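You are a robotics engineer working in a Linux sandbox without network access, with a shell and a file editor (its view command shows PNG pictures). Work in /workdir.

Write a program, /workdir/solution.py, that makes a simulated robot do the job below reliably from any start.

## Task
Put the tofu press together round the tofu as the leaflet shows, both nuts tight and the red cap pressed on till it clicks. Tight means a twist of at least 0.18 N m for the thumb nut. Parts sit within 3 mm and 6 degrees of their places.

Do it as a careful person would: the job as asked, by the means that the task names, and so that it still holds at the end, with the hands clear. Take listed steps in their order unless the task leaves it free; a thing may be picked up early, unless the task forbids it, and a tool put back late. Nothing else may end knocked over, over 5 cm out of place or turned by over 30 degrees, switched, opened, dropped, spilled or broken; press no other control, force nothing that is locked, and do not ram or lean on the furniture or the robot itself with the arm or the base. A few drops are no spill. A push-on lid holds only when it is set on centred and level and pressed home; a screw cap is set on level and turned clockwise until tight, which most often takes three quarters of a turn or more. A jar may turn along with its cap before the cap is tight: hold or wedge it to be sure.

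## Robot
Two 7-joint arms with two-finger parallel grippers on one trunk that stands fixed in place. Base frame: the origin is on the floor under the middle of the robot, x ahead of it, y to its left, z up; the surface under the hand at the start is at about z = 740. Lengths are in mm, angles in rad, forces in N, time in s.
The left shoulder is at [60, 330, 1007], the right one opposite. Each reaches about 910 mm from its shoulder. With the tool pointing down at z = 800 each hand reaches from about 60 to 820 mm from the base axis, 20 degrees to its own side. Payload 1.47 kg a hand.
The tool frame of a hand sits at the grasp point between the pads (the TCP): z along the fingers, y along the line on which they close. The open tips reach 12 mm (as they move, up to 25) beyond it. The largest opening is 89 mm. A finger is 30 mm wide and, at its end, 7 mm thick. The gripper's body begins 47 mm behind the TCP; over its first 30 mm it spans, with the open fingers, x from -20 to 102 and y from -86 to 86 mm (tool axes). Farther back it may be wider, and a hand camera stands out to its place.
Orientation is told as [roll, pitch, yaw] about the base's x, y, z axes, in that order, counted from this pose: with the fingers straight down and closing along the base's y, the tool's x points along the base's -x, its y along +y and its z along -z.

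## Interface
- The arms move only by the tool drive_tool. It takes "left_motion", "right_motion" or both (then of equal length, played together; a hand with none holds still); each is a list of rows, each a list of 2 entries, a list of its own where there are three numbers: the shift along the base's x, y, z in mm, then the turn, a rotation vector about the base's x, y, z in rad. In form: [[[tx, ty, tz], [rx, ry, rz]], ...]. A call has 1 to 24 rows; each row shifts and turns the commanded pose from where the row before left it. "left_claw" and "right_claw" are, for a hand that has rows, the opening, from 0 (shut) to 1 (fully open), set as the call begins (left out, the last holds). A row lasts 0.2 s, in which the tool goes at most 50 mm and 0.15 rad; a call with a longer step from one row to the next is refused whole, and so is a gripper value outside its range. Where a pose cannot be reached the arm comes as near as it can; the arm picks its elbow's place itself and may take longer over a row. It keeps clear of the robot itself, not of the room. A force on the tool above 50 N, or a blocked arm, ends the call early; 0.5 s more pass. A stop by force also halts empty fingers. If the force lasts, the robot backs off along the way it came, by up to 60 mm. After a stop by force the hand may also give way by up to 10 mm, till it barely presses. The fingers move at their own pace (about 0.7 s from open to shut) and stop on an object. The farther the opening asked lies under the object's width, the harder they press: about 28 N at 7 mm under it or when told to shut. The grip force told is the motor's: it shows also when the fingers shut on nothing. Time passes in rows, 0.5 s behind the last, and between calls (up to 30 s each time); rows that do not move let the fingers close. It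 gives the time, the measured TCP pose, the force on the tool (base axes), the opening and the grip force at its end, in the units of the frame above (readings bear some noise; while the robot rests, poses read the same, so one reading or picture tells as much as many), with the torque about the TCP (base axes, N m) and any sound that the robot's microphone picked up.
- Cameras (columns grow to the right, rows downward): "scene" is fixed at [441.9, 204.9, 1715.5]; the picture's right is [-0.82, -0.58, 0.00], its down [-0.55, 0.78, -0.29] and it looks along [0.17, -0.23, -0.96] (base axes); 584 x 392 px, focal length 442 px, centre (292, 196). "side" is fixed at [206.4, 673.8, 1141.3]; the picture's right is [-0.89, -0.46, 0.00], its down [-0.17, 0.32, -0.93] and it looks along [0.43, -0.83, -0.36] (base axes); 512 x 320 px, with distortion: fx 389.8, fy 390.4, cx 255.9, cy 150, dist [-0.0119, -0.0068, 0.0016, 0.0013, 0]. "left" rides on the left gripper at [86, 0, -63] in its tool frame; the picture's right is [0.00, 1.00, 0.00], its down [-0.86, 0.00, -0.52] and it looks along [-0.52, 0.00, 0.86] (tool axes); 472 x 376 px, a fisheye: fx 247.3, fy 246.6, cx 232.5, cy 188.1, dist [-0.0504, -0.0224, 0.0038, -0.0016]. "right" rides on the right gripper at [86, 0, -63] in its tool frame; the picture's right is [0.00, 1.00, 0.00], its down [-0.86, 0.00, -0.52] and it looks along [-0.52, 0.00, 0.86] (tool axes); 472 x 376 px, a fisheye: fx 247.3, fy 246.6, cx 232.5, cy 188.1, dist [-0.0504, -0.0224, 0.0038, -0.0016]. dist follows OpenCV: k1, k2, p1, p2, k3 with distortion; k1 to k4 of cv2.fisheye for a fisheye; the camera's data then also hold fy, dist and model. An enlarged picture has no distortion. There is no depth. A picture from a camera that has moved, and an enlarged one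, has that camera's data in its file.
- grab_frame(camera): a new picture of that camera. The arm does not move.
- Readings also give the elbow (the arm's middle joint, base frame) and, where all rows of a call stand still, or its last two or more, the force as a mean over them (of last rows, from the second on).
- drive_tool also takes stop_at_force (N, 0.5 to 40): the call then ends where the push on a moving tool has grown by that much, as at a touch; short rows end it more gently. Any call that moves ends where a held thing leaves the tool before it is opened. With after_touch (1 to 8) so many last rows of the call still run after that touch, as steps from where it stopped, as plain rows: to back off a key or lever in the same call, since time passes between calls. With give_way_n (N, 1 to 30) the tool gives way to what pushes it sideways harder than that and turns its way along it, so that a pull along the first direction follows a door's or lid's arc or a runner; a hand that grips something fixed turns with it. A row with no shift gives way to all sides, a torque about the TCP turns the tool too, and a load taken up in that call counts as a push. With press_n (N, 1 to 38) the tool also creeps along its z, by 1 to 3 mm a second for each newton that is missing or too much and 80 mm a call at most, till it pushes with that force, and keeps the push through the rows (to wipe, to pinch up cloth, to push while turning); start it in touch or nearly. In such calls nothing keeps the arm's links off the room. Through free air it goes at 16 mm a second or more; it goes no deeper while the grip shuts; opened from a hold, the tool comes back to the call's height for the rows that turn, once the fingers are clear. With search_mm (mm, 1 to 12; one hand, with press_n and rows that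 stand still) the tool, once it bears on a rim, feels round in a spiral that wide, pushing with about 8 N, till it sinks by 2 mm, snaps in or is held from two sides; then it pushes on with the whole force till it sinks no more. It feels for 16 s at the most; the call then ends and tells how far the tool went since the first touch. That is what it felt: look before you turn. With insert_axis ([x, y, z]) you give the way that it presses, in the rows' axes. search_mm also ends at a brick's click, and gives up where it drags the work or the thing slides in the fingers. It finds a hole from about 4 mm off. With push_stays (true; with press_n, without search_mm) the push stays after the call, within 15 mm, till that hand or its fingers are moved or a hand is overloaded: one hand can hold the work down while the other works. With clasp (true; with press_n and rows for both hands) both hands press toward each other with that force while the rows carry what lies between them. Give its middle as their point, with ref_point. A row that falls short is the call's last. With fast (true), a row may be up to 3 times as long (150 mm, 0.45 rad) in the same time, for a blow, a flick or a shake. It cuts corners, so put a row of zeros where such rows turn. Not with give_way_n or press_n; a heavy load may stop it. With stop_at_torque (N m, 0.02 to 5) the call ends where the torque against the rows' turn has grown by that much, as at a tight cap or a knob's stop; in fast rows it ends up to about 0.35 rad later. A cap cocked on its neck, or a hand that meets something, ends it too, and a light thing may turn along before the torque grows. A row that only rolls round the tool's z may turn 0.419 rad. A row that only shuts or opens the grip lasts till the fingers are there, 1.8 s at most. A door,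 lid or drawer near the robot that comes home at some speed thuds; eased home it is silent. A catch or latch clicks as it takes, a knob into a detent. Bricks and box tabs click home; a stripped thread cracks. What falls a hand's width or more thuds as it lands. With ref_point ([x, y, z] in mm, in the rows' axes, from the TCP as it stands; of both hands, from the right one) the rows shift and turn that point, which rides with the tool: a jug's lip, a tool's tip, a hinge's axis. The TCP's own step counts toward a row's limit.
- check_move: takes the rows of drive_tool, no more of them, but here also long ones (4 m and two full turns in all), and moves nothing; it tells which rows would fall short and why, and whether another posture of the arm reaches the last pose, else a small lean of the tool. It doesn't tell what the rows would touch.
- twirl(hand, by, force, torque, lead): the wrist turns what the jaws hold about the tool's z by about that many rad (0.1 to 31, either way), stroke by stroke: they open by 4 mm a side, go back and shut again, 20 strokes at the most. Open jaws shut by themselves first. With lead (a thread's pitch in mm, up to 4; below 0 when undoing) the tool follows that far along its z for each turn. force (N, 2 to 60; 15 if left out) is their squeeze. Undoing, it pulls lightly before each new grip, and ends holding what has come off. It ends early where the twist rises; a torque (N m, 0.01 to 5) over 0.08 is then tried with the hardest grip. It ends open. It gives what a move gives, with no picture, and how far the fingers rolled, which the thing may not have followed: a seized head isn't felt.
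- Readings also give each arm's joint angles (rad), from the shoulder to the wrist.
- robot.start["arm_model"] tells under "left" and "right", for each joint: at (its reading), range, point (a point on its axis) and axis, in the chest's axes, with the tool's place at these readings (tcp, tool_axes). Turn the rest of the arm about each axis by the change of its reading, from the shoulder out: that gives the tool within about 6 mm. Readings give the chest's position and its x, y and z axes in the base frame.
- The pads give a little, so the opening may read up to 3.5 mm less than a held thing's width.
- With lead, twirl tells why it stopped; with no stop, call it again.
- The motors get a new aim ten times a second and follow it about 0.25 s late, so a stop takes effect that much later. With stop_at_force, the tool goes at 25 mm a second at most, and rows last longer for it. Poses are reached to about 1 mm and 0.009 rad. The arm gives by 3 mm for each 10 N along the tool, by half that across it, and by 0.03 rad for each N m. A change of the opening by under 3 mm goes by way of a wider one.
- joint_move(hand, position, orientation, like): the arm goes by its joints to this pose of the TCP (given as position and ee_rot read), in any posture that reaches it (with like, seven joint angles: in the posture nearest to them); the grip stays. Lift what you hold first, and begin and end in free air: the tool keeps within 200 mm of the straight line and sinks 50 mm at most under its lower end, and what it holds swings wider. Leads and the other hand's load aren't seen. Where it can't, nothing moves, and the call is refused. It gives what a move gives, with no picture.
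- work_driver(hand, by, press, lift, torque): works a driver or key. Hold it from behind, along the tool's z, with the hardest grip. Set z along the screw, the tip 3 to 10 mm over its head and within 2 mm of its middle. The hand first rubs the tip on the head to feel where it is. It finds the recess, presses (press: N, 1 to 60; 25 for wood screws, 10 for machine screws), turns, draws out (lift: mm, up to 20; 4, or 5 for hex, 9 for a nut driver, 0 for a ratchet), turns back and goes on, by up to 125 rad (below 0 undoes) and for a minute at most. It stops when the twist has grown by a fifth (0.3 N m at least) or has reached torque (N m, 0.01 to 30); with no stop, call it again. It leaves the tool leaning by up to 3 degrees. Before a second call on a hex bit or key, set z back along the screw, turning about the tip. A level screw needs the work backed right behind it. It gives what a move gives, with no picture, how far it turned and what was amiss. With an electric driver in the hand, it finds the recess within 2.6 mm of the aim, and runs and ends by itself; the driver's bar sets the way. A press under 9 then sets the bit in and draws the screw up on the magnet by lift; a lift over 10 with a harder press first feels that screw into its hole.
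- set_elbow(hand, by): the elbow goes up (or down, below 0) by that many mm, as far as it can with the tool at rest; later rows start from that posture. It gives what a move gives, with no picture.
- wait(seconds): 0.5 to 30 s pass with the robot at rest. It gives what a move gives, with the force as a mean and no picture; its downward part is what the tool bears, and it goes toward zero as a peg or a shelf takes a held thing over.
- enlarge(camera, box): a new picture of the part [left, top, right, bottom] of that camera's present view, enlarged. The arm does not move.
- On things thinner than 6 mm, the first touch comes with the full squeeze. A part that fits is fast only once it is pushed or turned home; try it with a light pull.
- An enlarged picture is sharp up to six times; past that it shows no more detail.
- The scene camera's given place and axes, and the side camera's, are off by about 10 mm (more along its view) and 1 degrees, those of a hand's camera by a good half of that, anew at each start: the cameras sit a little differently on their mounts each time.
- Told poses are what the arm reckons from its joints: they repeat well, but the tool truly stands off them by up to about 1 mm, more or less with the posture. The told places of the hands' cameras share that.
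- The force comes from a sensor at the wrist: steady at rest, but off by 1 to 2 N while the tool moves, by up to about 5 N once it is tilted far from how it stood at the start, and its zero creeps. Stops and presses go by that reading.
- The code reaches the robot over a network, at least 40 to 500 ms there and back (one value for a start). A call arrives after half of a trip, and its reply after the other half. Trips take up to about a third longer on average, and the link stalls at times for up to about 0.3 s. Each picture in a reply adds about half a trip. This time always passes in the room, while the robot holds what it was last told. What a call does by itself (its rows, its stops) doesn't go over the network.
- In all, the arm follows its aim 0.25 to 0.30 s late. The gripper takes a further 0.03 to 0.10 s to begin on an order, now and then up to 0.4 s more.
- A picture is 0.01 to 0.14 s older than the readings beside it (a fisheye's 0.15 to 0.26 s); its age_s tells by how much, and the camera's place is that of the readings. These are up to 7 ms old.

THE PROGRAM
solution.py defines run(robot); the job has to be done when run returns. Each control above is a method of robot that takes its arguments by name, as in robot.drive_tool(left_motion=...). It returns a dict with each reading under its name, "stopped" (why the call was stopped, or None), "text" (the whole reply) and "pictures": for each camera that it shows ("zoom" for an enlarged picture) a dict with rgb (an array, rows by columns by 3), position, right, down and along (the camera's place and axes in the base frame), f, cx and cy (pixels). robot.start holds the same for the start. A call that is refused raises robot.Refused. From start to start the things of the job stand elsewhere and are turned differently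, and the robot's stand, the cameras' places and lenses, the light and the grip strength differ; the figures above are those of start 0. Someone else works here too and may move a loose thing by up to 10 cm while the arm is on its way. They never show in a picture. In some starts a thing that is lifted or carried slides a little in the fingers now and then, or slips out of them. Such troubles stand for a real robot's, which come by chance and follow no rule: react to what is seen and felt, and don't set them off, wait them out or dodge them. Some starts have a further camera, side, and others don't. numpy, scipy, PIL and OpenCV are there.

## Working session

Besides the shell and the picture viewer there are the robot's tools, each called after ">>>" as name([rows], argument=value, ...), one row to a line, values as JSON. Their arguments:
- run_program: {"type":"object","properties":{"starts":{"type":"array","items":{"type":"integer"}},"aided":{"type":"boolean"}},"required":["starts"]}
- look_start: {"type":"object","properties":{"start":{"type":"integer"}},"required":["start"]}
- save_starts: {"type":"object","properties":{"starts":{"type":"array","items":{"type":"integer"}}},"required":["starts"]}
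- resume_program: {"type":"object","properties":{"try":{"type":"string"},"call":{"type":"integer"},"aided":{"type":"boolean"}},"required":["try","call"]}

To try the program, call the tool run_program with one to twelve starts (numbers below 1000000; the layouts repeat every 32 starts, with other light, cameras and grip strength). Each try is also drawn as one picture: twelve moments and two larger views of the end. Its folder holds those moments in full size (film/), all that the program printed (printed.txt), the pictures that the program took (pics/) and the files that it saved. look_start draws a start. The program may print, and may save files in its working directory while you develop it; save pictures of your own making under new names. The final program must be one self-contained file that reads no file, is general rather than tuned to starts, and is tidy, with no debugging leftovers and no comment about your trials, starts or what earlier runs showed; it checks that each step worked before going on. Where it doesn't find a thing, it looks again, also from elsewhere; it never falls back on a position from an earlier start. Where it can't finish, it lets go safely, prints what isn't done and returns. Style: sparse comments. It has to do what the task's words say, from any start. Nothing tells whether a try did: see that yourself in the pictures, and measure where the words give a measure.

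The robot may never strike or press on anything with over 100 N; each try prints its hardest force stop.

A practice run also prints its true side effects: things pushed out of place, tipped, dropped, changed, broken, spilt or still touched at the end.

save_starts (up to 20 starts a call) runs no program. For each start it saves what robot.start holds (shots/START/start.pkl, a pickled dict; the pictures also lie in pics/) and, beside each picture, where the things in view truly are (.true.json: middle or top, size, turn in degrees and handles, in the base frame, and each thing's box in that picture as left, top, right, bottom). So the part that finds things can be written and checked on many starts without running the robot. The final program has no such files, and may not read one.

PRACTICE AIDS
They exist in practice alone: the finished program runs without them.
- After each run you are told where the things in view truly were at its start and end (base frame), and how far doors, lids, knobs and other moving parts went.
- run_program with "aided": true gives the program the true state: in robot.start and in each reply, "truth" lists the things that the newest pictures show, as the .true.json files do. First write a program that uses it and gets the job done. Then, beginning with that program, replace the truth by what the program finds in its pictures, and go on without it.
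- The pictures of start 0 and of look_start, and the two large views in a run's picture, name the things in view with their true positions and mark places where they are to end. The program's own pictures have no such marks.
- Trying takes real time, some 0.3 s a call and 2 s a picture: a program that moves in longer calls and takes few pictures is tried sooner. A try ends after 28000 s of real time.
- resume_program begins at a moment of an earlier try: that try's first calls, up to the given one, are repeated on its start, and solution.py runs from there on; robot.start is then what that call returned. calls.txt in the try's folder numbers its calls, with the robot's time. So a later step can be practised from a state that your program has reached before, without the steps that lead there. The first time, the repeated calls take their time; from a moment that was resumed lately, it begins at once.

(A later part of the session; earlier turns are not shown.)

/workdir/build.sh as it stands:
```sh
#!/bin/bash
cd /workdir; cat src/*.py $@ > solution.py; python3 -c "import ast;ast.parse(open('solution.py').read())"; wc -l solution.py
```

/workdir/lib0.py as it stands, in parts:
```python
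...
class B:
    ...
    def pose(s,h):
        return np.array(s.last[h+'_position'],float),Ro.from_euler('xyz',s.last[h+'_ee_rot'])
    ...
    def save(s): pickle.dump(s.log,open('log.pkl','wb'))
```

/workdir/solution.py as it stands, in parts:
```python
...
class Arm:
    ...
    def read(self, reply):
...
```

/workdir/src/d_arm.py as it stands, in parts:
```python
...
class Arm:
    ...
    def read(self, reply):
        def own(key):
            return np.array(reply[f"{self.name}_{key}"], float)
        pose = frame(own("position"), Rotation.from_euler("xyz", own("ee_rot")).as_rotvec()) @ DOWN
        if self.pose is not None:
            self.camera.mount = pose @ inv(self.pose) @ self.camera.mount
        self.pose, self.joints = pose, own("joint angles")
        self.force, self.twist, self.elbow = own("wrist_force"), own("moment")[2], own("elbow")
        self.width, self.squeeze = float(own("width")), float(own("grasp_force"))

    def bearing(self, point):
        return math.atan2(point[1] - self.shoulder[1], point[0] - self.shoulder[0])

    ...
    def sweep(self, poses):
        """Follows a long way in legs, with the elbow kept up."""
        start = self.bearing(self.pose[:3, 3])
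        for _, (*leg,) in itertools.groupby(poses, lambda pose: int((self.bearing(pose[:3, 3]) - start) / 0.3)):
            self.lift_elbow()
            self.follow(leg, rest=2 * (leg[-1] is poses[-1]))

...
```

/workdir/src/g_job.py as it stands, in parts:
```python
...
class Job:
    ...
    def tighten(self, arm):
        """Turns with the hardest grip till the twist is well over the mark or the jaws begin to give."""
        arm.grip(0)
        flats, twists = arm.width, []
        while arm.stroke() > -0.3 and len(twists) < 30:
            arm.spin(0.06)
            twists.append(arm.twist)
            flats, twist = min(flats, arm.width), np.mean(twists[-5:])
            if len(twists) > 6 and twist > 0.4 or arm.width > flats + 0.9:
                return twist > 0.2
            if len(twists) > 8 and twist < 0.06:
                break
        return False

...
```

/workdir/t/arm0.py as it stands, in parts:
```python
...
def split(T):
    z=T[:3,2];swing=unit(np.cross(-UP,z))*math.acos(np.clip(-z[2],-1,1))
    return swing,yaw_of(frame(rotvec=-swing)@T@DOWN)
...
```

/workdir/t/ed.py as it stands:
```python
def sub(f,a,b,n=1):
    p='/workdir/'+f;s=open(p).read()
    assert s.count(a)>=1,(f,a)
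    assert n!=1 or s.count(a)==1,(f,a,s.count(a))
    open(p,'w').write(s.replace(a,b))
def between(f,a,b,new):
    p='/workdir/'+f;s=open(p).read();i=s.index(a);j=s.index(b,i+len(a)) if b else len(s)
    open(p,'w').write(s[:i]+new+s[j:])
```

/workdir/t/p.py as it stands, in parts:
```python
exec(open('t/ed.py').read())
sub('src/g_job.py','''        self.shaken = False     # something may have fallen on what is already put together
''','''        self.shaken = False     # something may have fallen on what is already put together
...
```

```bash
cd /workdir && cat src/f_plan.py; python3 -m pyflakes --version 2>&1 | head -1
```

```text
# ---------------------------------------------------------------- planning

LIFT = 25.0
CRUISE = TABLE + 185


@dataclass(eq=False)
class Grasp:
    cost: float
    hold: np.ndarray    # the tool in the part's frame
    shut: np.ndarray    # the same, once the fingers have turned the part square
    width: float
    opening: float
    depth: float        # how far the fingers go in from clear over the part
    tilt: float
    square: bool        # the pads lie flat on the part
    rest: np.ndarray    # how the part is put down on the table
    tips: bool          # whether that tips it over


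def lets_go(tool, width):
    """Whether the hand can open at this pose over a table at height 0."""
    return (tool[2, 2] < -0.55 and hand_bodies(round(width + 12))[1].lowest(tool) > 12
            and all(hand_bodies(round(w))[0].lowest(tool) > 1.5 for w in (width, width + 12)))


@functools.lru_cache(None)
def grasps(kind, stance):
    """Ways to take a part, the plainest first. A leaning hand reaches farther."""
    lying = kind.resting(frame(rotvec=np.radians(stance.turn)))
    small, tumbled = kind.period < PI, stance.tip is not None
    all_round = small and abs(lying[2, 2]) > 0.5
    signs = (1, -1)[:tumbled * (1 + (kind.two_faced or stance.turn == OVER))]
    tipped = [kind.resting(frame(rotvec=sign * np.radians(stance.tip)) @ lying) for sign in signs]
    tilts, slants = np.arange(-30, 56, 5 if small else 10) * DEG, np.array([0, -1, 1, -2, 2]) * DEG
    skews = 12 * slants[:1 if tumbled else {NUT: 3, CAP: 1}.get(kind, 5)]
    styles = [(roll, skew, 7 if small else 18, 0) for roll in 7.5 * slants for skew in skews]
    styles += [(0, 0, 18, 0)] if small else [(0, 0, 7, 0), (0, 0, 7, 1)]
    found = []
    for turn in np.arange(0, 6.28, max(kind.period, PI / 8) if all_round else PI / 2):
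        posed = lying if all_round else flat(0, 0, 0, turn) @ lying
        spun = flat(0, 0, 0, turn * all_round)
        *others, box = sorted(apply(posed, kind.body.corners), key=lambda box: box[:, 2].max())
        (length, width, _), middle, top = np.ptp(box, axis=0), box.mean(0), box[:, 2].max()
        if width > 70:
            continue
        ledge = max([0] + [other[:, 2].max() for other in others if other[:, 2].max() < stance.grip])
        slides = np.linspace(-1, 1, 5) * min(kind.slide, length / 2)
        for slide, tilt, (roll, skew, spare, shallow) in itertools.product(slides, tilts, styles):
            rise, end, sin, cos = abs(math.sin(roll)), tip(width), math.sin(tilt), math.cos(tilt)
            opening = min(width + spare + (9 if small else 32) * abs(skew) + (top - stance.grip) * rise, WIDEST)
            low = max(stance.grip, shallow * (top - 7),
                      ledge + 1.5 + (opening / 2 + 7) * rise - (end - tip(opening)) * cos)
            back = end * sin if tumbled else math.copysign(max(0, end * abs(sin) - 16 * cos + 2), tilt)
            hand = frame(rotvec=(roll, 0, 0)) @ tool_pose((-back, 0, (low - top) / 2 + end * cos + 16 * abs(sin)),
                                                          PI, (0, -tilt, 0))
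            hold, shut = (inv(posed) @ flat(middle[0] + slide, middle[1], (top + low) / 2, s) @ hand for s in (skew, 0))
            aside, _, ahead = apply(inv(shut), kind.body.centre) * (small and (tumbled or slide != 0))
            if low + width / 2 * rise > top - 3 or abs(aside) > 11 or ahead > end + 1:
                continue
            rest = next((pose for pose in tipped if lets_go(pose @ shut, width)), lying)
            cost = (max(abs(tilt), tilt_of(rest @ shut @ DOWN)) + (3 - 2.5 * tumbled) * abs(roll) + 4 * abs(skew)
                    + abs(slide) / 80 + (18 - spare) / 50 + 0.4 * shallow + max(0, ahead - end + 3) / 15
                    + 1.5 * (tumbled and rest is lying))
            found.append(Grasp(cost, spun @ hold, spun @ shut, width, opening, (top - low + 7) / cos, tilt,
                               roll == skew == 0, rest @ inv(spun), rest is not lying))
    return sorted(found, key=lambda grasp: grasp.cost)


class Planner:
    def __init__(self, table):
        self.table = table

    def strain(self, arm, pose, width, part, lift=LIFT):
        """How awkward a pose is; infinite if it is out of reach or too tight."""
        room = self.table.room(arm, pose, width, part) if pose[2, 2] < -0.5 and arm.reaches(pose, lift) else 0
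        return math.inf if room < 8 else max(0, 20 - room) / 20 + max(0, 15 - arm.slack(pose)) / 100

    def unhindered(self, arm, part, grasp):
        """Whether the fingers get in, and the part pushes nothing away as they turn it square."""
        body, pick = part.kind.body, part.pose @ grasp.hold
        return (body.gap(hand_bodies(round(grasp.opening))[1], grasp.hold) > 6
                and self.table.room(arm, pick @ frame((0, 0, -grasp.depth)), grasp.opening, part) > 8
                and (grasp.square or part.kind.period < PI or self.table.gap(body, pick @ inv(grasp.shut), part)
                     > min(0, self.table.gap(body, part.pose, part)) - 2))

    def picks(self, part, to_seat):
        """(arm, grasp, seat) for taking a part, the best first; the seat is turned to suit the grasp."""
        kind, options, best = part.kind, [], math.inf
        stance, steepest = kind.stance(part.pose)[0], {NUT: 0.0, CAP: 0.4}.get(kind, 0.6)
        for grasp, arm in itertools.product(grasps(kind, stance), self.table.arms):
            if grasp.cost > best + 0.4:
                break
            if to_seat and (stance.tip or not grasp.square or abs(grasp.tilt) > steepest):
                continue
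            pick = part.pose @ grasp.hold
            cost = grasp.cost + self.strain(arm, pick, grasp.opening, part)
            if cost == math.inf or not self.unhindered(arm, part, grasp):
                continue
            cost += 0.06 * abs(arm.winding(pick) - arm.winding(arm.pose)) + norm((pick - arm.pose)[:2, 3]) / 1500
            for turn in np.arange(0, 6.28, max(kind.period, PI / 4)) if to_seat else [0]:
                seat, extra = part.seat @ flat(0, 0, 0, turn), 0
                if to_seat:
                    place = self.table.base.pose @ seat @ grasp.hold
                    extra = self.strain(arm, raised(place, 6), grasp.width + 12, part, part.entry + 18)
                    extra += 0.05 * abs(arm.winding(place) - arm.winding(pick))
                    if kind is NUT and abs(arm.winding(place) - 3.05 - 2.25 * arm.side) > 0.4:
                        continue
                if extra < math.inf:
                    options.append((cost + extra, arm, grasp, seat if to_seat else None))
                    best = min(best, cost + extra)
        return [option[1:] for option in sorted(options, key=lambda option: option[0])]

    def free_places(self, arm, rest, avoid):
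        """Tool poses that lay the held part on a free spot of the table, handy for both arms."""
        body, tips = arm.load.kind.body, arm.grasp.tips
        tool = arm.load.kind.resting(rest) @ inv(arm.held)
        tool = raised(tool, max(0, 1.6 - min(hand_bodies(round(arm.width + more))[0].lowest(tool) for more in (0, 12))))
        here, home = arm.pose[:2, 3], self.table.base.pose[:2, 3]
        yaw = swing_and_yaw(arm.pose)[1] - swing_and_yaw(tool)[1]

        def detour(spot):
            handy = min(other.slack(other.upright((*spot, TABLE + 60), PI)) for other in self.table.arms)
            return norm(spot - here) + 0.5 * norm(spot - home) + 500 * (handy < 20)

        spots = sorted(np.mgrid[340 + 64 * tips:661:32, -320:321:32].reshape(2, -1).T, key=detour)
        for margin, place, turn in itertools.product((40, 22), spots, sorted(np.arange(-6, 6) * PI / 6, key=abs)):
            goal = flat(*place, TABLE, yaw + turn) @ tool
            pose = goal @ arm.held
            gap = min([self.table.gap(body, pose)] + [BASE.body.gap(body, inv(base) @ pose) for base in avoid])
            if gap > margin * (1 + 0.6 * tips) and self.strain(arm, goal, arm.width + 12, arm.load) < 0.2 + 0.4 * tips:
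                yield goal

    def outlook(self, arm, place, winding):
        """A free pose from which the hand's camera sees a place."""
        pose = arm.drawn_in(arm.upright((*place[:2], TABLE + 200), winding) @ frame((40, 0, 0)))
        while self.table.room(arm, pose, arm.width) < 20 or norm((pose[:3, 3] - arm.shoulder)[:2]) < 200:
            pose = arm.drawn_in(shifted(pose, (math.copysign(10, 450 - pose[0, 3]), 0, 4)))
        return pose

    def low_course(self, arm, goal):
        """The course from which a load would fall least far: round what stands between rather than over it."""
        cell = 4
        skyline, outline = self.table.skyline(cell, 16), apply(arm.held, arm.load.kind.body.points)

        def risk(course):
            cells = np.rint([(apply(pose, outline)[:, :2] + (0, 1000)) / cell for pose in course]).astype(int)
            heights = skyline[cells[..., 0], cells[..., 1]].max(1)
            steps = norm(np.diff(cells, axis=0), axis=2).mean(1)
            return (12 + np.maximum(heights[:-1], heights[1:])) @ steps + 10 * heights.max()

        def sideways(pose):
            return unit(np.cross(UP, (pose - arm.pose)[:3, 3]))

        def allowed(pose):
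            off_walls = abs(pose[1, 3]) < 420 and abs(apply(pose, outline)[:, 1]).max() < 500
            return off_walls and pose[0, 3] > 340 and arm.reaches(pose)

        detours = [[arm.drawn_in(shifted(pose, swerve * sideways(goal))) for pose in (arm.pose, goal)]
                   for swerve in range(-280, 281, 20)]
        for heading in yaw_of(self.table.base.pose) + np.arange(8) * PI / 4:
            gate = shifted(goal, apply(flat(0, 0, 0, heading), (130, 0, 0)))
            straight = arm.course(gate)
            detours += [(shifted(straight[len(straight) // 2], swerve * sideways(gate)), gate)
                        for swerve in (0, -70, 70, -140, 140)]
        return min([arm.course(goal)] + [arm.course(via) + arm.course(gate, via)[1:] + arm.course(goal, gate)[1:]
                                         for via, gate in detours if allowed(via) and allowed(gate)], key=risk)

    def way(self, arm, goal):
        """Poses that lead to the goal clear of all that stands between. A load stays as low as it can."""
        course = self.low_course(arm, goal) if arm.load else arm.course(goal)
        lowest = min(arm.pose[2, 3], goal[2, 3])
        if not arm.load and len(course) > 3:
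            lowest = max(lowest, CRUISE)

        def at(pose, z):
            return arm.drawn_in(raised(pose, z - pose[2, 3]))

        def free(pose):
            if arm.load:
                body = arm.load.kind.body
                if (body.lowest(pose @ arm.held) < TABLE + 14
                        or any(self.table.gap(body, pose @ held) < 14 for held in arm.droops())):
                    return False
            return self.table.room(arm, pose, arm.width) > 20

        levels = np.arange(lowest, TABLE + 340, 10)
        heights = [next((z for z in levels if free(at(pose, z))), TABLE + 340) for pose in course[:-1]]
        heights = np.array([max(arm.pose[2, 3], heights[0]), *heights[1:], goal[2, 3]])
        heights = np.minimum(np.maximum.accumulate(heights), np.maximum.accumulate(heights[::-1])[::-1])
        heights = [heights[max(i - 1, 0):i + 2].max() for i in range(len(course))]
        return ([at(arm.pose, z) for z in np.arange(arm.pose[2, 3] + 40, heights[0], 40)]
                + [at(pose, z) for pose, z in zip(course, heights)]
                + [at(goal, z) for z in np.arange(goal[2, 3] + 40, heights[-1], 40)[::-1]] + [goal])

    def workable(self, base, spare=0.0):
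        """Whether an upright hand gets over each stud, and the base is well on the table."""
        return apply(base, BASE.body.points)[:, 0].min() > 300 and all(
            max(arm.slack(arm.upright(apply(base, (*post, STUD_TOP + 55)), PI)) for arm in self.table.arms) > spare
            for post in POSTS)

    def pulls(self, wedged):
        """(parts in the way, post, shift, poses passed) for drawing the base within reach and off a wedged part."""
        base, options = self.table.base, []
        around = self.table.standing(base, *self.table.on_base())

        def gap(pose, thing):
            return BASE.body.gap(thing.kind.body, inv(pose) @ thing.pose)

        def serves(pose):
            return self.workable(pose, 8) and (not wedged or gap(pose, wedged) > gap(base.pose, wedged) + 35)

        for post, heading in itertools.product(POSTS, np.arange(0, 6.28, PI / 12)):
            step, trailing, passed = 10 * np.array([math.cos(heading), math.sin(heading), 0]), base.pose, []
            for count in range(1, 26):
                # The base moves somewhere between going straight and trailing freely behind its post.
                held = apply(trailing, (*post, 0))
                lever = held - trailing[:3, 3]
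                trailing = shifted(turned(trailing, np.cross(lever, step) / (lever @ lever + 90 ** 2), held), step)
                passed += [shifted(base.pose, count * step), trailing]
                if all(map(serves, passed[-2:])):
                    in_way = [thing for thing in around
                              if min(gap(pose, thing) for pose in passed) < min(18, gap(base.pose, thing) - 3)]
                    if all(thing in self.table.parts and thing is not wedged for thing in in_way):
                        cost = 10 * count + 200 * len(in_way) + 150 * differ(BASE, base.pose, trailing)[1]
                        options.append((cost, in_way, post, count * step, passed))
                    break
        return [option[1:] for option in sorted(options, key=lambda option: option[0])]

    def post_holds(self, post, shift):
        """(arm, tool pose) for taking a post of the base under its thread."""
        base = self.table.base
        for tilt, arm, winding in itertools.product(np.arange(0, 51, 10) * DEG, self.table.arms,
                                                    PI + np.array([0, 0.4, -0.4, 0.8, -0.8, 1.6, -1.6])):
            point = apply(base.pose, (*post, 100))
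            pose = arm.upright(point, winding) @ frame(rotvec=(0, tilt, 0)) @ frame((0, 0, -14))
            if (BASE.body.gap(hand_bodies(36)[1], inv(base.pose) @ pose) > 8
                    and self.strain(arm, pose, 36, base, 50) < 0.3 and arm.reaches(shifted(pose, shift), 50)
                    and self.table.room(arm, shifted(pose, shift), 36, base, *self.table.on_base()) > 14):
                yield arm, pose
python3.13: No module named pyflakes
```

View /workdir/runs/034_start48/film.png

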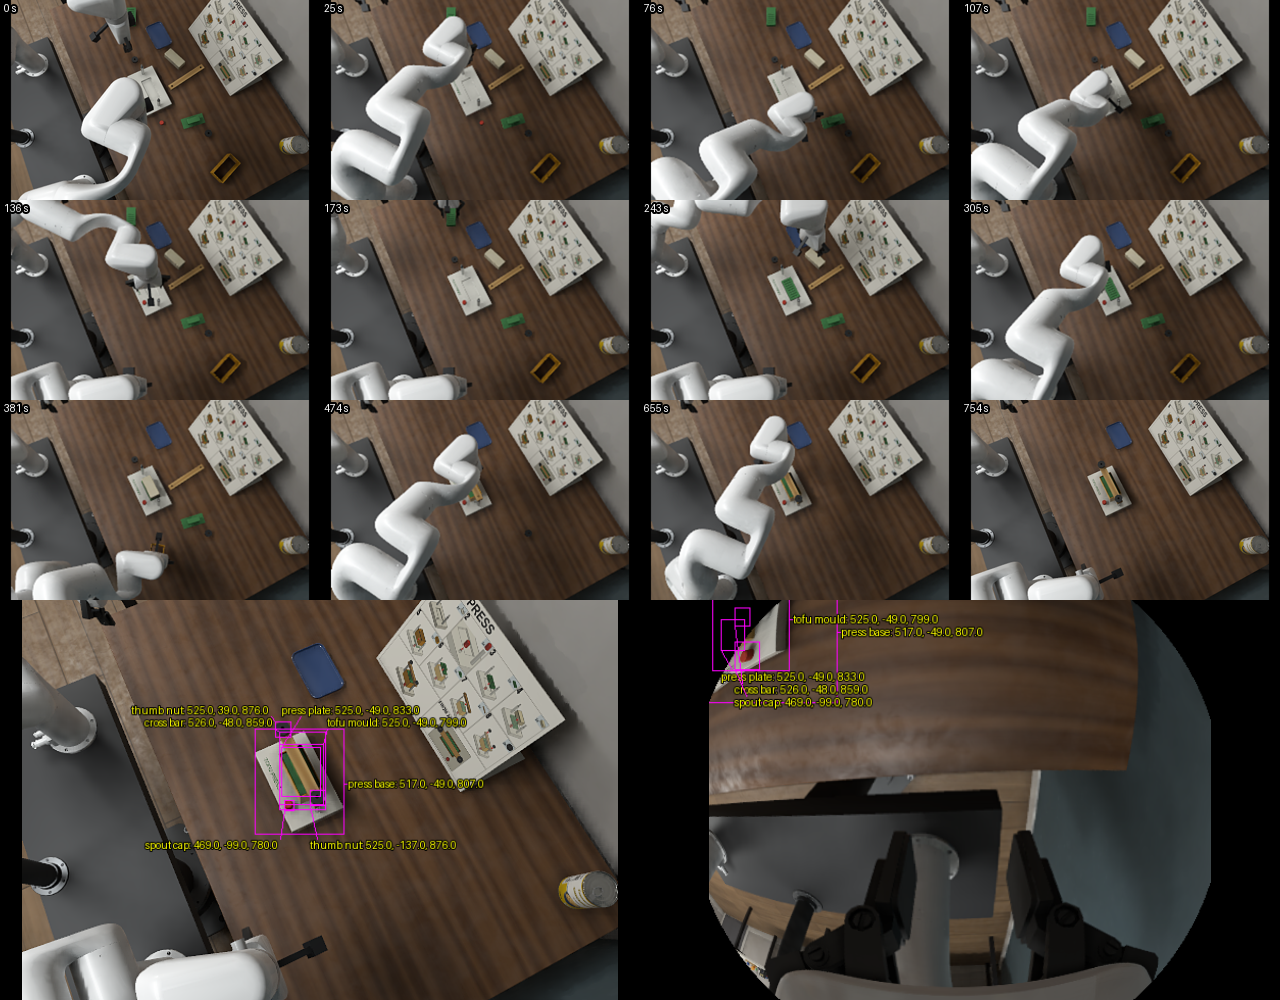

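```bash
cd /workdir && ./build.sh && python3 - <<'E'
import ast,collections,re
s=open('solution.py').read();t=ast.parse(s)
words=collections.Counter(re.findall(r'[A-Za-z_]\w*',re.sub(r'""".*?"""|#.*?\n','',s,flags=re.S)))
for n in ast.walk(t):
    names=[]
    if isinstance(n,(ast.FunctionDef,ast.ClassDef)): names=[n.name]
    elif isinstance(n,ast.Name) and isinstance(n.ctx,ast.Store): names=[n.id]
    elif isinstance(n,ast.Attribute) and isinstance(n.ctx,ast.Store): names=[n.attr]
    elif isinstance(n,ast.alias): names=[n.asname or n.name]
    for x in names:
        if words[x]<2: print('unused',x)
loads={n.attr for n in ast.walk(t) if isinstance(n,ast.Attribute) and isinstance(n.ctx,ast.Load)}
print({n.attr for n in ast.walk(t) if isinstance(n,ast.Attribute) and isinstance(n.ctx,ast.Store)}-loads)
for f in ast.walk(t):
    if isinstance(f,ast.FunctionDef):
        st={n.id for n in ast.walk(f) if isinstance(n,ast.Name) and isinstance(n.ctx,ast.Store)}|{a.arg for a in f.args.args}
        ld={n.id for n in ast.walk(f) if isinstance(n,ast.Name) and isinstance(n.ctx,ast.Load)}
        if st-ld-{'_','self'}: print(f.name,st-ld-{'_','self'})
print(max(map(len,s.split('\n'))), re.findall(r'open\(|pickle|truth',s))
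E
tail -30 runs/034_start48/calls.txt | cut -c1-250; ls runs/034_start48 | grep -v pkl
```

```text
1846 solution.py
unused run
{'force'}
120 []
404 704.9 s drive_tool
405 708.0 s drive_tool
406 709.5 s drive_tool
407 712.5 s drive_tool
408 714.0 s drive_tool
409 717.1 s drive_tool
410 718.6 s drive_tool
411 721.7 s drive_tool
412 723.7 s drive_tool
413 726.8 s drive_tool
414 728.3 s drive_tool
415 731.3 s drive_tool
416 733.0 s drive_tool
417 734.7 s drive_tool
418 736.2 s drive_tool
419 737.1 s drive_tool
420 737.9 s drive_tool
421 738.8 s drive_tool
422 739.7 s drive_tool
423 740.5 s drive_tool
424 741.4 s drive_tool
425 742.3 s drive_tool
426 743.8 s drive_tool
427 745.4 s drive_tool
428 746.3 s drive_tool
429 746.4 s enlarge
430 749.1 s drive_tool
431 750.4 s drive_tool
432 752.0 s drive_tool
433 753.5 s drive_tool
calls.txt
film
film.png
pics
printed.txt
solution.py
trace.txt
```

```bash
cd /workdir && python3 - <<'E'
exec(open('t/ed.py').read())
sub('src/d_arm.py','''self.force, self.twist, self.elbow = own("wrist_force"), own("moment")[2], own("elbow")''','''self.twist, self.elbow = own("moment")[2], own("elbow")''')
sub('src/d_arm.py','''        for _, (*leg,) in itertools.groupby(poses, lambda pose: int((self.bearing(pose[:3, 3]) - start) / 0.3)):
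''','''        for _, group in itertools.groupby(poses, lambda pose: int((self.bearing(pose[:3, 3]) - start) / 0.3)):
            leg = list(group)
''')
sub('src/g_job.py','''                return twist > 0.2
''','''                print(f"The nut takes a twist of {twist:.2f} N m.")
                return twist > 0.2
''')
E
./build.sh && cp -r src bak/v2l && cp solution.py bak/solution_v2l.py && grep -n "\.force\b" solution.py; tail -12 solution.py
```

```text
1848 solution.py
            for arm in [arm for arm in self.arms if arm.load]:
                with contextlib.suppress(Setback, self.robot.Refused):
                    arm.feel((TABLE - arm.pose[2, 3]) * UP, 2.5, step=3)
                    self.let_go(arm)


def run(robot):
    job = Job(robot)
    job.assemble()
    job.withdraw()
    left = [part.kind.name for part in job.parts if not part.mounted]
    print("Not in place: " + ", ".join(left) + "." if left else "The press is put together.")
```

>>> run_program(starts=[22,23,24,25,26,27,28,29,30,31])

```text
start 22: the program ran to its end; ended at 729 s after 417 calls; force stops 0; side effects: none; picture: runs/035_start22/film.png
truly, at the start (base frame, mm): press base middle [659.0, 90.0, 807.0], turned -85.0 degrees; drain grid middle [486.0, 67.0, 748.0], turned 78.0 degrees; firm tofu block middle [438.0, 175.0, 758.0], turned -7.0 degrees; tofu mould middle [776.0, -337.0, 769.0], turned 120.0 degrees; press plate middle [430.0, -70.0, 757.0], turned -62.0 degrees; cross bar middle [764.0, -148.0, 748.0], turned 98.0 degrees; thumb nut middle [550.0, 309.0, 749.0], turned -143.0 degrees; thumb nut middle [662.0, -109.0, 749.0], turned -1.0 degrees; spout cap middle [597.0, -333.0, 750.0], turned -22.0 degrees; tofu dish middle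 [695.0, 310.0, 745.0], turned -90.0 degrees
truly, at the end (base frame, mm): press base middle [648.0, 102.0, 807.0], turned -88.0 degrees; drain grid middle [657.0, 102.0, 772.0], turned 92.0 degrees; firm tofu block middle [657.0, 102.0, 798.0], turned -88.0 degrees; tofu mould middle [657.0, 103.0, 799.0], turned -88.0 degrees; press plate middle [657.0, 102.0, 833.0], turned -88.0 degrees; cross bar middle [657.0, 102.0, 859.0], turned 92.0 degrees; thumb nut middle [653.0, 190.0, 876.0], turned 39.0 degrees; thumb nut middle [659.0, 14.0, 876.0], turned -8.0 degrees; spout cap middle [602.0, 50.0, 780.0], turned 23.0 degrees
The nut takes a twist of 0.44 N m.
The nut takes a twist of 0.45 N m.
The press is put together.

start 23: the program ran to its end; ended at 847 s after 469 calls; force stops 0; side effects: none; picture: runs/035_start23/film.png
truly, at the start (base frame, mm): press base middle [568.0, -164.0, 807.0], turned 160.0 degrees; drain grid middle [555.0, 48.0, 748.0], turned 43.0 degrees; firm tofu block middle [691.0, 70.0, 762.0], turned -89.0 degrees; tofu mould middle [765.0, -498.0, 769.0], turned -39.0 degrees; press plate middle [474.0, -459.0, 757.0], turned -87.0 degrees; cross bar middle [778.0, -153.0, 748.0], turned 77.0 degrees; thumb nut middle [621.0, 223.0, 749.0], turned -114.0 degrees; thumb nut middle [610.0, -464.0, 749.0], turned 29.0 degrees; spout cap middle [603.0, -312.0, 750.0], turned -118.0 degrees; tofu dish middle [691.0, 70.0, 745.0], turned -86.0 degrees
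truly, at the end (base frame, mm): press base middle [567.0, -163.0, 807.0], turned 159.0 degrees; drain grid middle [564.0, -171.0, 772.0], turned -21.0 degrees; firm tofu block middle [565.0, -171.0, 798.0], turned -22.0 degrees; tofu mould middle [564.0, -171.0, 799.0], turned -21.0 degrees; press plate middle [565.0, -170.0, 833.0], turned -21.0 degrees; cross bar middle [565.0, -170.0, 859.0], turned 159.0 degrees; thumb nut middle [482.0, -139.0, 876.0], turned -122.0 degrees; thumb nut middle [646.0, -202.0, 876.0], turned 16.0 degrees; spout cap middle [537.0, -101.0, 780.0], turned -99.0 degrees
Setback: the grid has slipped out of the right hand.
Setback: the nut has slipped out of the right hand.
The nut takes a twist of 0.47 N m.
The nut takes a twist of 0.45 N m.
The press is put together.

start 24: the program ran to its end; ended at 840 s after 443 calls; force stops 0; side effects: none; picture: runs/035_start24/film.png
truly, at the start (base frame, mm): press base middle [699.0, 96.0, 807.0], turned 156.0 degrees; drain grid middle [494.0, 250.0, 748.0], turned -31.0 degrees; firm tofu block middle [546.0, 456.0, 758.0], turned 169.0 degrees; tofu mould middle [414.0, -107.0, 769.0], turned 120.0 degrees; press plate middle [529.0, -326.0, 757.0], turned -120.0 degrees; cross bar middle [528.0, 10.0, 748.0], turned 96.0 degrees; thumb nut middle [604.0, 274.0, 749.0], turned -18.0 degrees; thumb nut middle [665.0, -154.0, 749.0], turned 110.0 degrees; spout cap middle [774.0, -229.0, 750.0], turned -171.0 degrees; tofu dish middle [695.0, 310.0, 745.0], turned -90.0 degrees
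truly, at the end (base frame, mm): press base middle [623.0, 139.0, 807.0], turned 154.0 degrees; drain grid middle [620.0, 132.0, 772.0], turned -26.0 degrees; firm tofu block middle [620.0, 132.0, 798.0], turned 154.0 degrees; tofu mould middle [620.0, 132.0, 799.0], turned 154.0 degrees; press plate middle [620.0, 133.0, 833.0], turned 154.0 degrees; cross bar middle [620.0, 132.0, 859.0], turned -26.0 degrees; thumb nut middle [541.0, 171.0, 876.0], turned 11.0 degrees; thumb nut middle [699.0, 94.0, 876.0], turned -169.0 degrees; spout cap middle [599.0, 204.0, 780.0], turned -119.0 degrees
The nut takes a twist of 0.40 N m.
The nut takes a twist of 0.44 N m.
The press is put together.

start 25: the program ran to its end; ended at 656 s after 386 calls; force stops 0; side effects: none; picture: runs/035_start25/film.png
truly, at the start (base frame, mm): press base middle [638.0, -32.0, 807.0], turned -84.0 degrees; drain grid middle [572.0, 369.0, 748.0], turned -31.0 degrees; firm tofu block middle [543.0, 177.0, 758.0], turned -128.0 degrees; tofu mould middle [511.0, -278.0, 769.0], turned 74.0 degrees; press plate middle [760.0, -261.0, 757.0], turned -88.0 degrees; cross bar middle [771.0, -28.0, 748.0], turned -82.0 degrees; thumb nut middle [494.0, 54.0, 749.0], turned 86.0 degrees; thumb nut middle [670.0, -361.0, 749.0], turned 11.0 degrees; spout cap middle [732.0, -410.0, 750.0], turned 69.0 degrees
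truly, at the end (base frame, mm): press base middle [638.0, -32.0, 807.0], turned -84.0 degrees; drain grid middle [646.0, -31.0, 772.0], turned -84.0 degrees; firm tofu block middle [647.0, -31.0, 798.0], turned -84.0 degrees; tofu mould middle [646.0, -30.0, 799.0], turned 96.0 degrees; press plate middle [646.0, -31.0, 833.0], turned -84.0 degrees; cross bar middle [646.0, -31.0, 859.0], turned -84.0 degrees; thumb nut middle [636.0, 57.0, 876.0], turned -142.0 degrees; thumb nut middle [655.0, -118.0, 876.0], turned -139.0 degrees; spout cap middle [596.0, -86.0, 780.0], turned 134.0 degrees
The nut takes a twist of 0.54 N m.
The nut takes a twist of 0.43 N m.
The press is put together.

start 26: the program ran to its end; ended at 996 s after 491 calls; force stops 0; side effects: none; picture: runs/035_start26/film.png
truly, at the start (base frame, mm): press base middle [698.0, -60.0, 807.0], turned -89.0 degrees; drain grid middle [476.0, -74.0, 748.0], turned 177.0 degrees; firm tofu block middle [615.0, 203.0, 758.0], turned 10.0 degrees; tofu mould middle [914.0, -372.0, 769.0], turned -53.0 degrees; press plate middle [611.0, -320.0, 757.0], turned 12.0 degrees; cross bar middle [818.0, -40.0, 748.0], turned 87.0 degrees; thumb nut middle [580.0, 295.0, 749.0], turned 108.0 degrees; thumb nut middle [713.0, -538.0, 749.0], turned 67.0 degrees; spout cap middle [532.0, -205.0, 750.0], turned 173.0 degrees
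truly, at the end (base frame, mm): press base middle [681.0, -55.0, 807.0], turned -81.0 degrees; drain grid middle [689.0, -54.0, 772.0], turned 99.0 degrees; firm tofu block middle [689.0, -54.0, 798.0], turned -82.0 degrees; tofu mould middle [689.0, -54.0, 799.0], turned -82.0 degrees; press plate middle [688.0, -53.0, 833.0], turned 99.0 degrees; cross bar middle [689.0, -54.0, 859.0], turned 99.0 degrees; thumb nut middle [676.0, 34.0, 876.0], turned -137.0 degrees; thumb nut middle [702.0, -140.0, 876.0], turned -46.0 degrees; spout cap middle [641.0, -111.0, 780.0], turned 179.0 degrees
The nut takes a twist of 0.54 N m.
Setback: the nut has slipped out of the right hand.
The nut takes a twist of 0.44 N m.
The press is put together.

start 27: the program ran to its end; ended at 816 s after 444 calls; force stops 0; side effects: none; picture: runs/035_start27/film.png
truly, at the start (base frame, mm): press base middle [661.0, -37.0, 807.0], turned -89.0 degrees; drain grid middle [480.0, 1.0, 748.0], turned 105.0 degrees; firm tofu block middle [654.0, 364.0, 758.0], turned 7.0 degrees; tofu mould middle [442.0, -349.0, 769.0], turned 54.0 degrees; press plate middle [671.0, -268.0, 757.0], turned 64.0 degrees; cross bar middle [794.0, -88.0, 748.0], turned 107.0 degrees; thumb nut middle [539.0, 135.0, 749.0], turned 40.0 degrees; thumb nut middle [555.0, -228.0, 749.0], turned 46.0 degrees; spout cap middle [764.0, -311.0, 750.0], turned -60.0 degrees
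truly, at the end (base frame, mm): press base middle [660.0, -37.0, 807.0], turned -89.0 degrees; drain grid middle [668.0, -38.0, 772.0], turned 90.0 degrees; firm tofu block middle [668.0, -38.0, 798.0], turned -89.0 degrees; tofu mould middle [668.0, -37.0, 799.0], turned 91.0 degrees; press plate middle [668.0, -37.0, 833.0], turned 91.0 degrees; cross bar middle [668.0, -37.0, 859.0], turned 91.0 degrees; thumb nut middle [667.0, 51.0, 876.0], turned 172.0 degrees; thumb nut middle [669.0, -125.0, 876.0], turned 34.0 degrees; spout cap middle [612.0, -88.0, 780.0], turned -10.0 degrees
Setback: the bar is no longer where it was.
The nut takes a twist of 0.48 N m.
The nut takes a twist of 0.42 N m.
The press is put together.

start 28: the program ran to its end; ended at 716 s after 382 calls; force stops 0; side effects: none; picture: runs/035_start28/film.png
truly, at the start (base frame, mm): press base middle [467.0, -29.0, 807.0], turned 99.0 degrees; drain grid middle [573.0, 163.0, 748.0], turned 88.0 degrees; firm tofu block middle [472.0, 234.0, 758.0], turned 54.0 degrees; tofu mould middle [693.0, -448.0, 769.0], turned 132.0 degrees; press plate middle [658.0, -285.0, 757.0], turned -175.0 degrees; cross bar middle [733.0, -90.0, 748.0], turned -85.0 degrees; thumb nut middle [577.0, 312.0, 749.0], turned 67.0 degrees; thumb nut middle [637.0, -172.0, 749.0], turned -22.0 degrees; spout cap middle [586.0, -381.0, 750.0], turned 135.0 degrees
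truly, at the end (base frame, mm): press base middle [467.0, -29.0, 807.0], turned 98.0 degrees; drain grid middle [459.0, -30.0, 772.0], turned 98.0 degrees; firm tofu block middle [459.0, -31.0, 798.0], turned 99.0 degrees; tofu mould middle [460.0, -30.0, 799.0], turned 98.0 degrees; press plate middle [460.0, -30.0, 833.0], turned -82.0 degrees; cross bar middle [460.0, -30.0, 859.0], turned -82.0 degrees; thumb nut middle [446.0, 57.0, 876.0], turned 174.0 degrees; thumb nut middle [472.0, -118.0, 876.0], turned 1.0 degrees; spout cap middle [507.0, 27.0, 780.0], turned -159.0 degrees
The nut takes a twist of 0.46 N m.
The nut takes a twist of 0.44 N m.
The press is put together.

start 29: the program ran to its end; ended at 772 s after 467 calls; force stops 0; side effects: none; picture: runs/035_start29/film.png
truly, at the start (base frame, mm): press base middle [662.0, -23.0, 807.0], turned -92.0 degrees; drain grid middle [534.0, 300.0, 748.0], turned -175.0 degrees; firm tofu block middle [699.0, 351.0, 758.0], turned 151.0 degrees; tofu mould middle [732.0, -265.0, 769.0], turned 56.0 degrees; press plate middle [518.0, -146.0, 757.0], turned 80.0 degrees; cross bar middle [795.0, 73.0, 748.0], turned -102.0 degrees; thumb nut middle [474.0, 91.0, 749.0], turned -49.0 degrees; thumb nut middle [730.0, -398.0, 749.0], turned 128.0 degrees; spout cap middle [766.0, -70.0, 750.0], turned -16.0 degrees
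truly, at the end (base frame, mm): press base middle [662.0, -22.0, 807.0], turned -92.0 degrees; drain grid middle [671.0, -23.0, 772.0], turned 88.0 degrees; firm tofu block middle [671.0, -23.0, 798.0], turned 88.0 degrees; tofu mould middle [671.0, -22.0, 799.0], turned 88.0 degrees; press plate middle [671.0, -22.0, 833.0], turned 88.0 degrees; cross bar middle [671.0, -23.0, 859.0], turned -92.0 degrees; thumb nut middle [674.0, 65.0, 876.0], turned 80.0 degrees; thumb nut middle [667.0, -111.0, 876.0], turned -13.0 degrees; spout cap middle [612.0, -71.0, 780.0], turned -14.0 degrees
Setback: the bar has slipped out of the left hand.
The nut takes a twist of 0.46 N m.
The nut takes a twist of 0.42 N m.
The press is put together.

start 30: the program ran to its end; ended at 670 s after 388 calls; force stops 0; side effects: none; picture: runs/035_start30/film.png
truly, at the start (base frame, mm): press base middle [536.0, -37.0, 807.0], turned 171.0 degrees; drain grid middle [524.0, 218.0, 748.0], turned -143.0 degrees; firm tofu block middle [739.0, 197.0, 762.0], turned -69.0 degrees; tofu mould middle [608.0, -265.0, 769.0], turned 95.0 degrees; press plate middle [761.0, -304.0, 757.0], turned 32.0 degrees; cross bar middle [756.0, -84.0, 748.0], turned -66.0 degrees; thumb nut middle [575.0, 385.0, 749.0], turned -11.0 degrees; thumb nut middle [424.0, -288.0, 749.0], turned 175.0 degrees; spout cap middle [509.0, -209.0, 750.0], turned 63.0 degrees; tofu dish middle [739.0, 197.0, 745.0], turned -66.0 degrees
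truly, at the end (base frame, mm): press base middle [535.0, -38.0, 807.0], turned 170.0 degrees; drain grid middle [533.0, -47.0, 772.0], turned 170.0 degrees; firm tofu block middle [533.0, -47.0, 798.0], turned -10.0 degrees; tofu mould middle [533.0, -47.0, 799.0], turned 170.0 degrees; press plate middle [533.0, -48.0, 833.0], turned -10.0 degrees; cross bar middle [533.0, -47.0, 859.0], turned -10.0 degrees; thumb nut middle [446.0, -31.0, 876.0], turned -20.0 degrees; thumb nut middle [620.0, -61.0, 876.0], turned 26.0 degrees; spout cap middle [494.0, 18.0, 780.0], turned 99.0 degrees
The nut takes a twist of 0.44 N m.
The nut takes a twist of 0.45 N m.
The press is put together.

start 31: the program ran to its end; ended at 729 s after 392 calls; force stops 0; side effects: none; picture: runs/035_start31/film.png
truly, at the start (base frame, mm): press base middle [568.0, -115.0, 807.0], turned 112.0 degrees; drain grid middle [409.0, 119.0, 748.0], turned 176.0 degrees; firm tofu block middle [718.0, 427.0, 758.0], turned -152.0 degrees; tofu mould middle [815.0, -346.0, 769.0], turned 52.0 degrees; press plate middle [624.0, -354.0, 757.0], turned 146.0 degrees; cross bar middle [772.0, -23.0, 748.0], turned -87.0 degrees; thumb nut middle [523.0, 295.0, 749.0], turned -159.0 degrees; thumb nut middle [495.0, -334.0, 749.0], turned 92.0 degrees; spout cap middle [742.0, -233.0, 750.0], turned 179.0 degrees
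truly, at the end (base frame, mm): press base middle [569.0, -115.0, 807.0], turned 111.0 degrees; drain grid middle [562.0, -117.0, 772.0], turned 111.0 degrees; firm tofu block middle [562.0, -118.0, 798.0], turned 111.0 degrees; tofu mould middle [562.0, -117.0, 799.0], turned 111.0 degrees; press plate middle [563.0, -118.0, 833.0], turned 111.0 degrees; cross bar middle [562.0, -118.0, 859.0], turned 111.0 degrees; thumb nut middle [530.0, -35.0, 876.0], turned -126.0 degrees; thumb nut middle [593.0, -200.0, 876.0], turned -79.0 degrees; spout cap middle [596.0, -51.0, 780.0], turned -154.0 degrees
The nut takes a twist of 0.44 N m.
The nut takes a twist of 0.45 N m.
The press is put together.
```

```bash
cd /workdir && cat > t/check35.py <<'E'
import numpy as np
E={22:"648 102 -88|657 102 772 92|657 102 798 -88|657 103 799 -88|657 102 833 -88|657 102 859 92|653 190 876|659 14 876|602 50 780",
23:"567 -163 159|564 -171 772 -21|565 -171 798 -22|564 -171 799 -21|565 -170 833 -21|565 -170 859 159|482 -139 876|646 -202 876|537 -101 780",
24:"623 139 154|620 132 772 -26|620 132 798 154|620 132 799 154|620 133 833 154|620 132 859 -26|541 171 876|699 94 876|599 204 780",
25:"638 -32 -84|646 -31 772 -84|647 -31 798 -84|646 -30 799 96|646 -31 833 -84|646 -31 859 -84|636 57 876|655 -118 876|596 -86 780",
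26:"681 -55 -81|689 -54 772 99|689 -54 798 -82|689 -54 799 -82|688 -53 833 99|689 -54 859 99|676 34 876|702 -140 876|641 -111 780",
27:"660 -37 -89|668 -38 772 90|668 -38 798 -89|668 -37 799 91|668 -37 833 91|668 -37 859 91|667 51 876|669 -125 876|612 -88 780",
28:"467 -29 98|459 -30 772 98|459 -31 798 99|460 -30 799 98|460 -30 833 -82|460 -30 859 -82|446 57 876|472 -118 876|507 27 780",
29:"662 -22 -92|671 -23 772 88|671 -23 798 88|671 -22 799 88|671 -22 833 88|671 -23 859 -92|674 65 876|667 -111 876|612 -71 780",
30:"535 -38 170|533 -47 772 170|533 -47 798 -10|533 -47 799 170|533 -48 833 -10|533 -47 859 -10|446 -31 876|620 -61 876|494 18 780",
31:"569 -115 111|562 -117 772 111|562 -118 798 111|562 -117 799 111|563 -118 833 111|562 -118 859 111|530 -35 876|593 -200 876|596 -51 780"}
for s,t in E.items():
    r=[np.array(x.split(),float) for x in t.split('|')];b=r[0];a=np.radians(b[2]);R=np.array([[np.cos(a),np.sin(a)],[-np.sin(a),np.cos(a)]])
    L=[R@(x[:2]-b[:2]) for x in r[1:]]
    want=[(0,8)]*5+[(88*np.sign(L[5][0]),8),(88*np.sign(L[6][0]),8),(50.2,-48.1)]
    print(s,'worst mm',max(np.linalg.norm(l-w) for l,w in zip(L,want)).round(1),'worst deg',max(abs((x[3]-b[2]+90)%180-90) for x in r[1:6]))
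E
python3 t/check35.py; ls runs/035_start22 runs/035_start22/film; ls runs/035_start22/pics | tail -3
python3 - <<'E'
from PIL import Image,ImageDraw
import glob
W=Image.new('RGB',(5*380,2*380));F=Image.new('RGB',(4*480,3*320))
for k,s in enumerate(range(22,32)):
    p=sorted(glob.glob(f'/workdir/runs/035_start{s}/pics/*.png')+glob.glob(f'/workdir/runs/035_start{s}/pics/*.jpg'))
    if p:
        im=Image.open(p[-1]).convert('RGB').resize((380,380));ImageDraw.Draw(im).text((4,4),str(s),fill='yellow');W.paste(im,(k%5*380,k//5*380))
    im=Image.open(f'/workdir/runs/035_start{s}/film.png').convert('RGB').crop((20,600,620,1000)).resize((480,320));ImageDraw.Draw(im).text((4,4),str(s),fill='cyan');F.paste(im,(k%4*480,k//4*320))
W.save('/workdir/t/a.png');F.save('/workdir/t/b.png')
E
```

```text
22 worst mm 1.2 worst deg 0.0
23 worst mm 1.0 worst deg 1.0
24 worst mm 1.3 worst deg 0.0
25 worst mm 1.2 worst deg 0.0
26 worst mm 1.2 worst deg 1.0
27 worst mm 1.1 worst deg 1.0
28 worst mm 1.0 worst deg 1.0
29 worst mm 1.2 worst deg 0.0
30 worst mm 2.2 worst deg 0.0
31 worst mm 1.5 worst deg 0.0
runs/035_start22:
calls.txt
film
film.png
pics
printed.txt
solution.py

runs/035_start22/film:
00_0s.png
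01_24s.png
02_53s.png
03_106s.png
04_137s.png
05_181s.png
06_225s.png
07_284s.png
08_355s.png
09_491s.png
10_608s.png
11_729s.png
408_zoom.png
462_zoom.json
462_zoom.png
```

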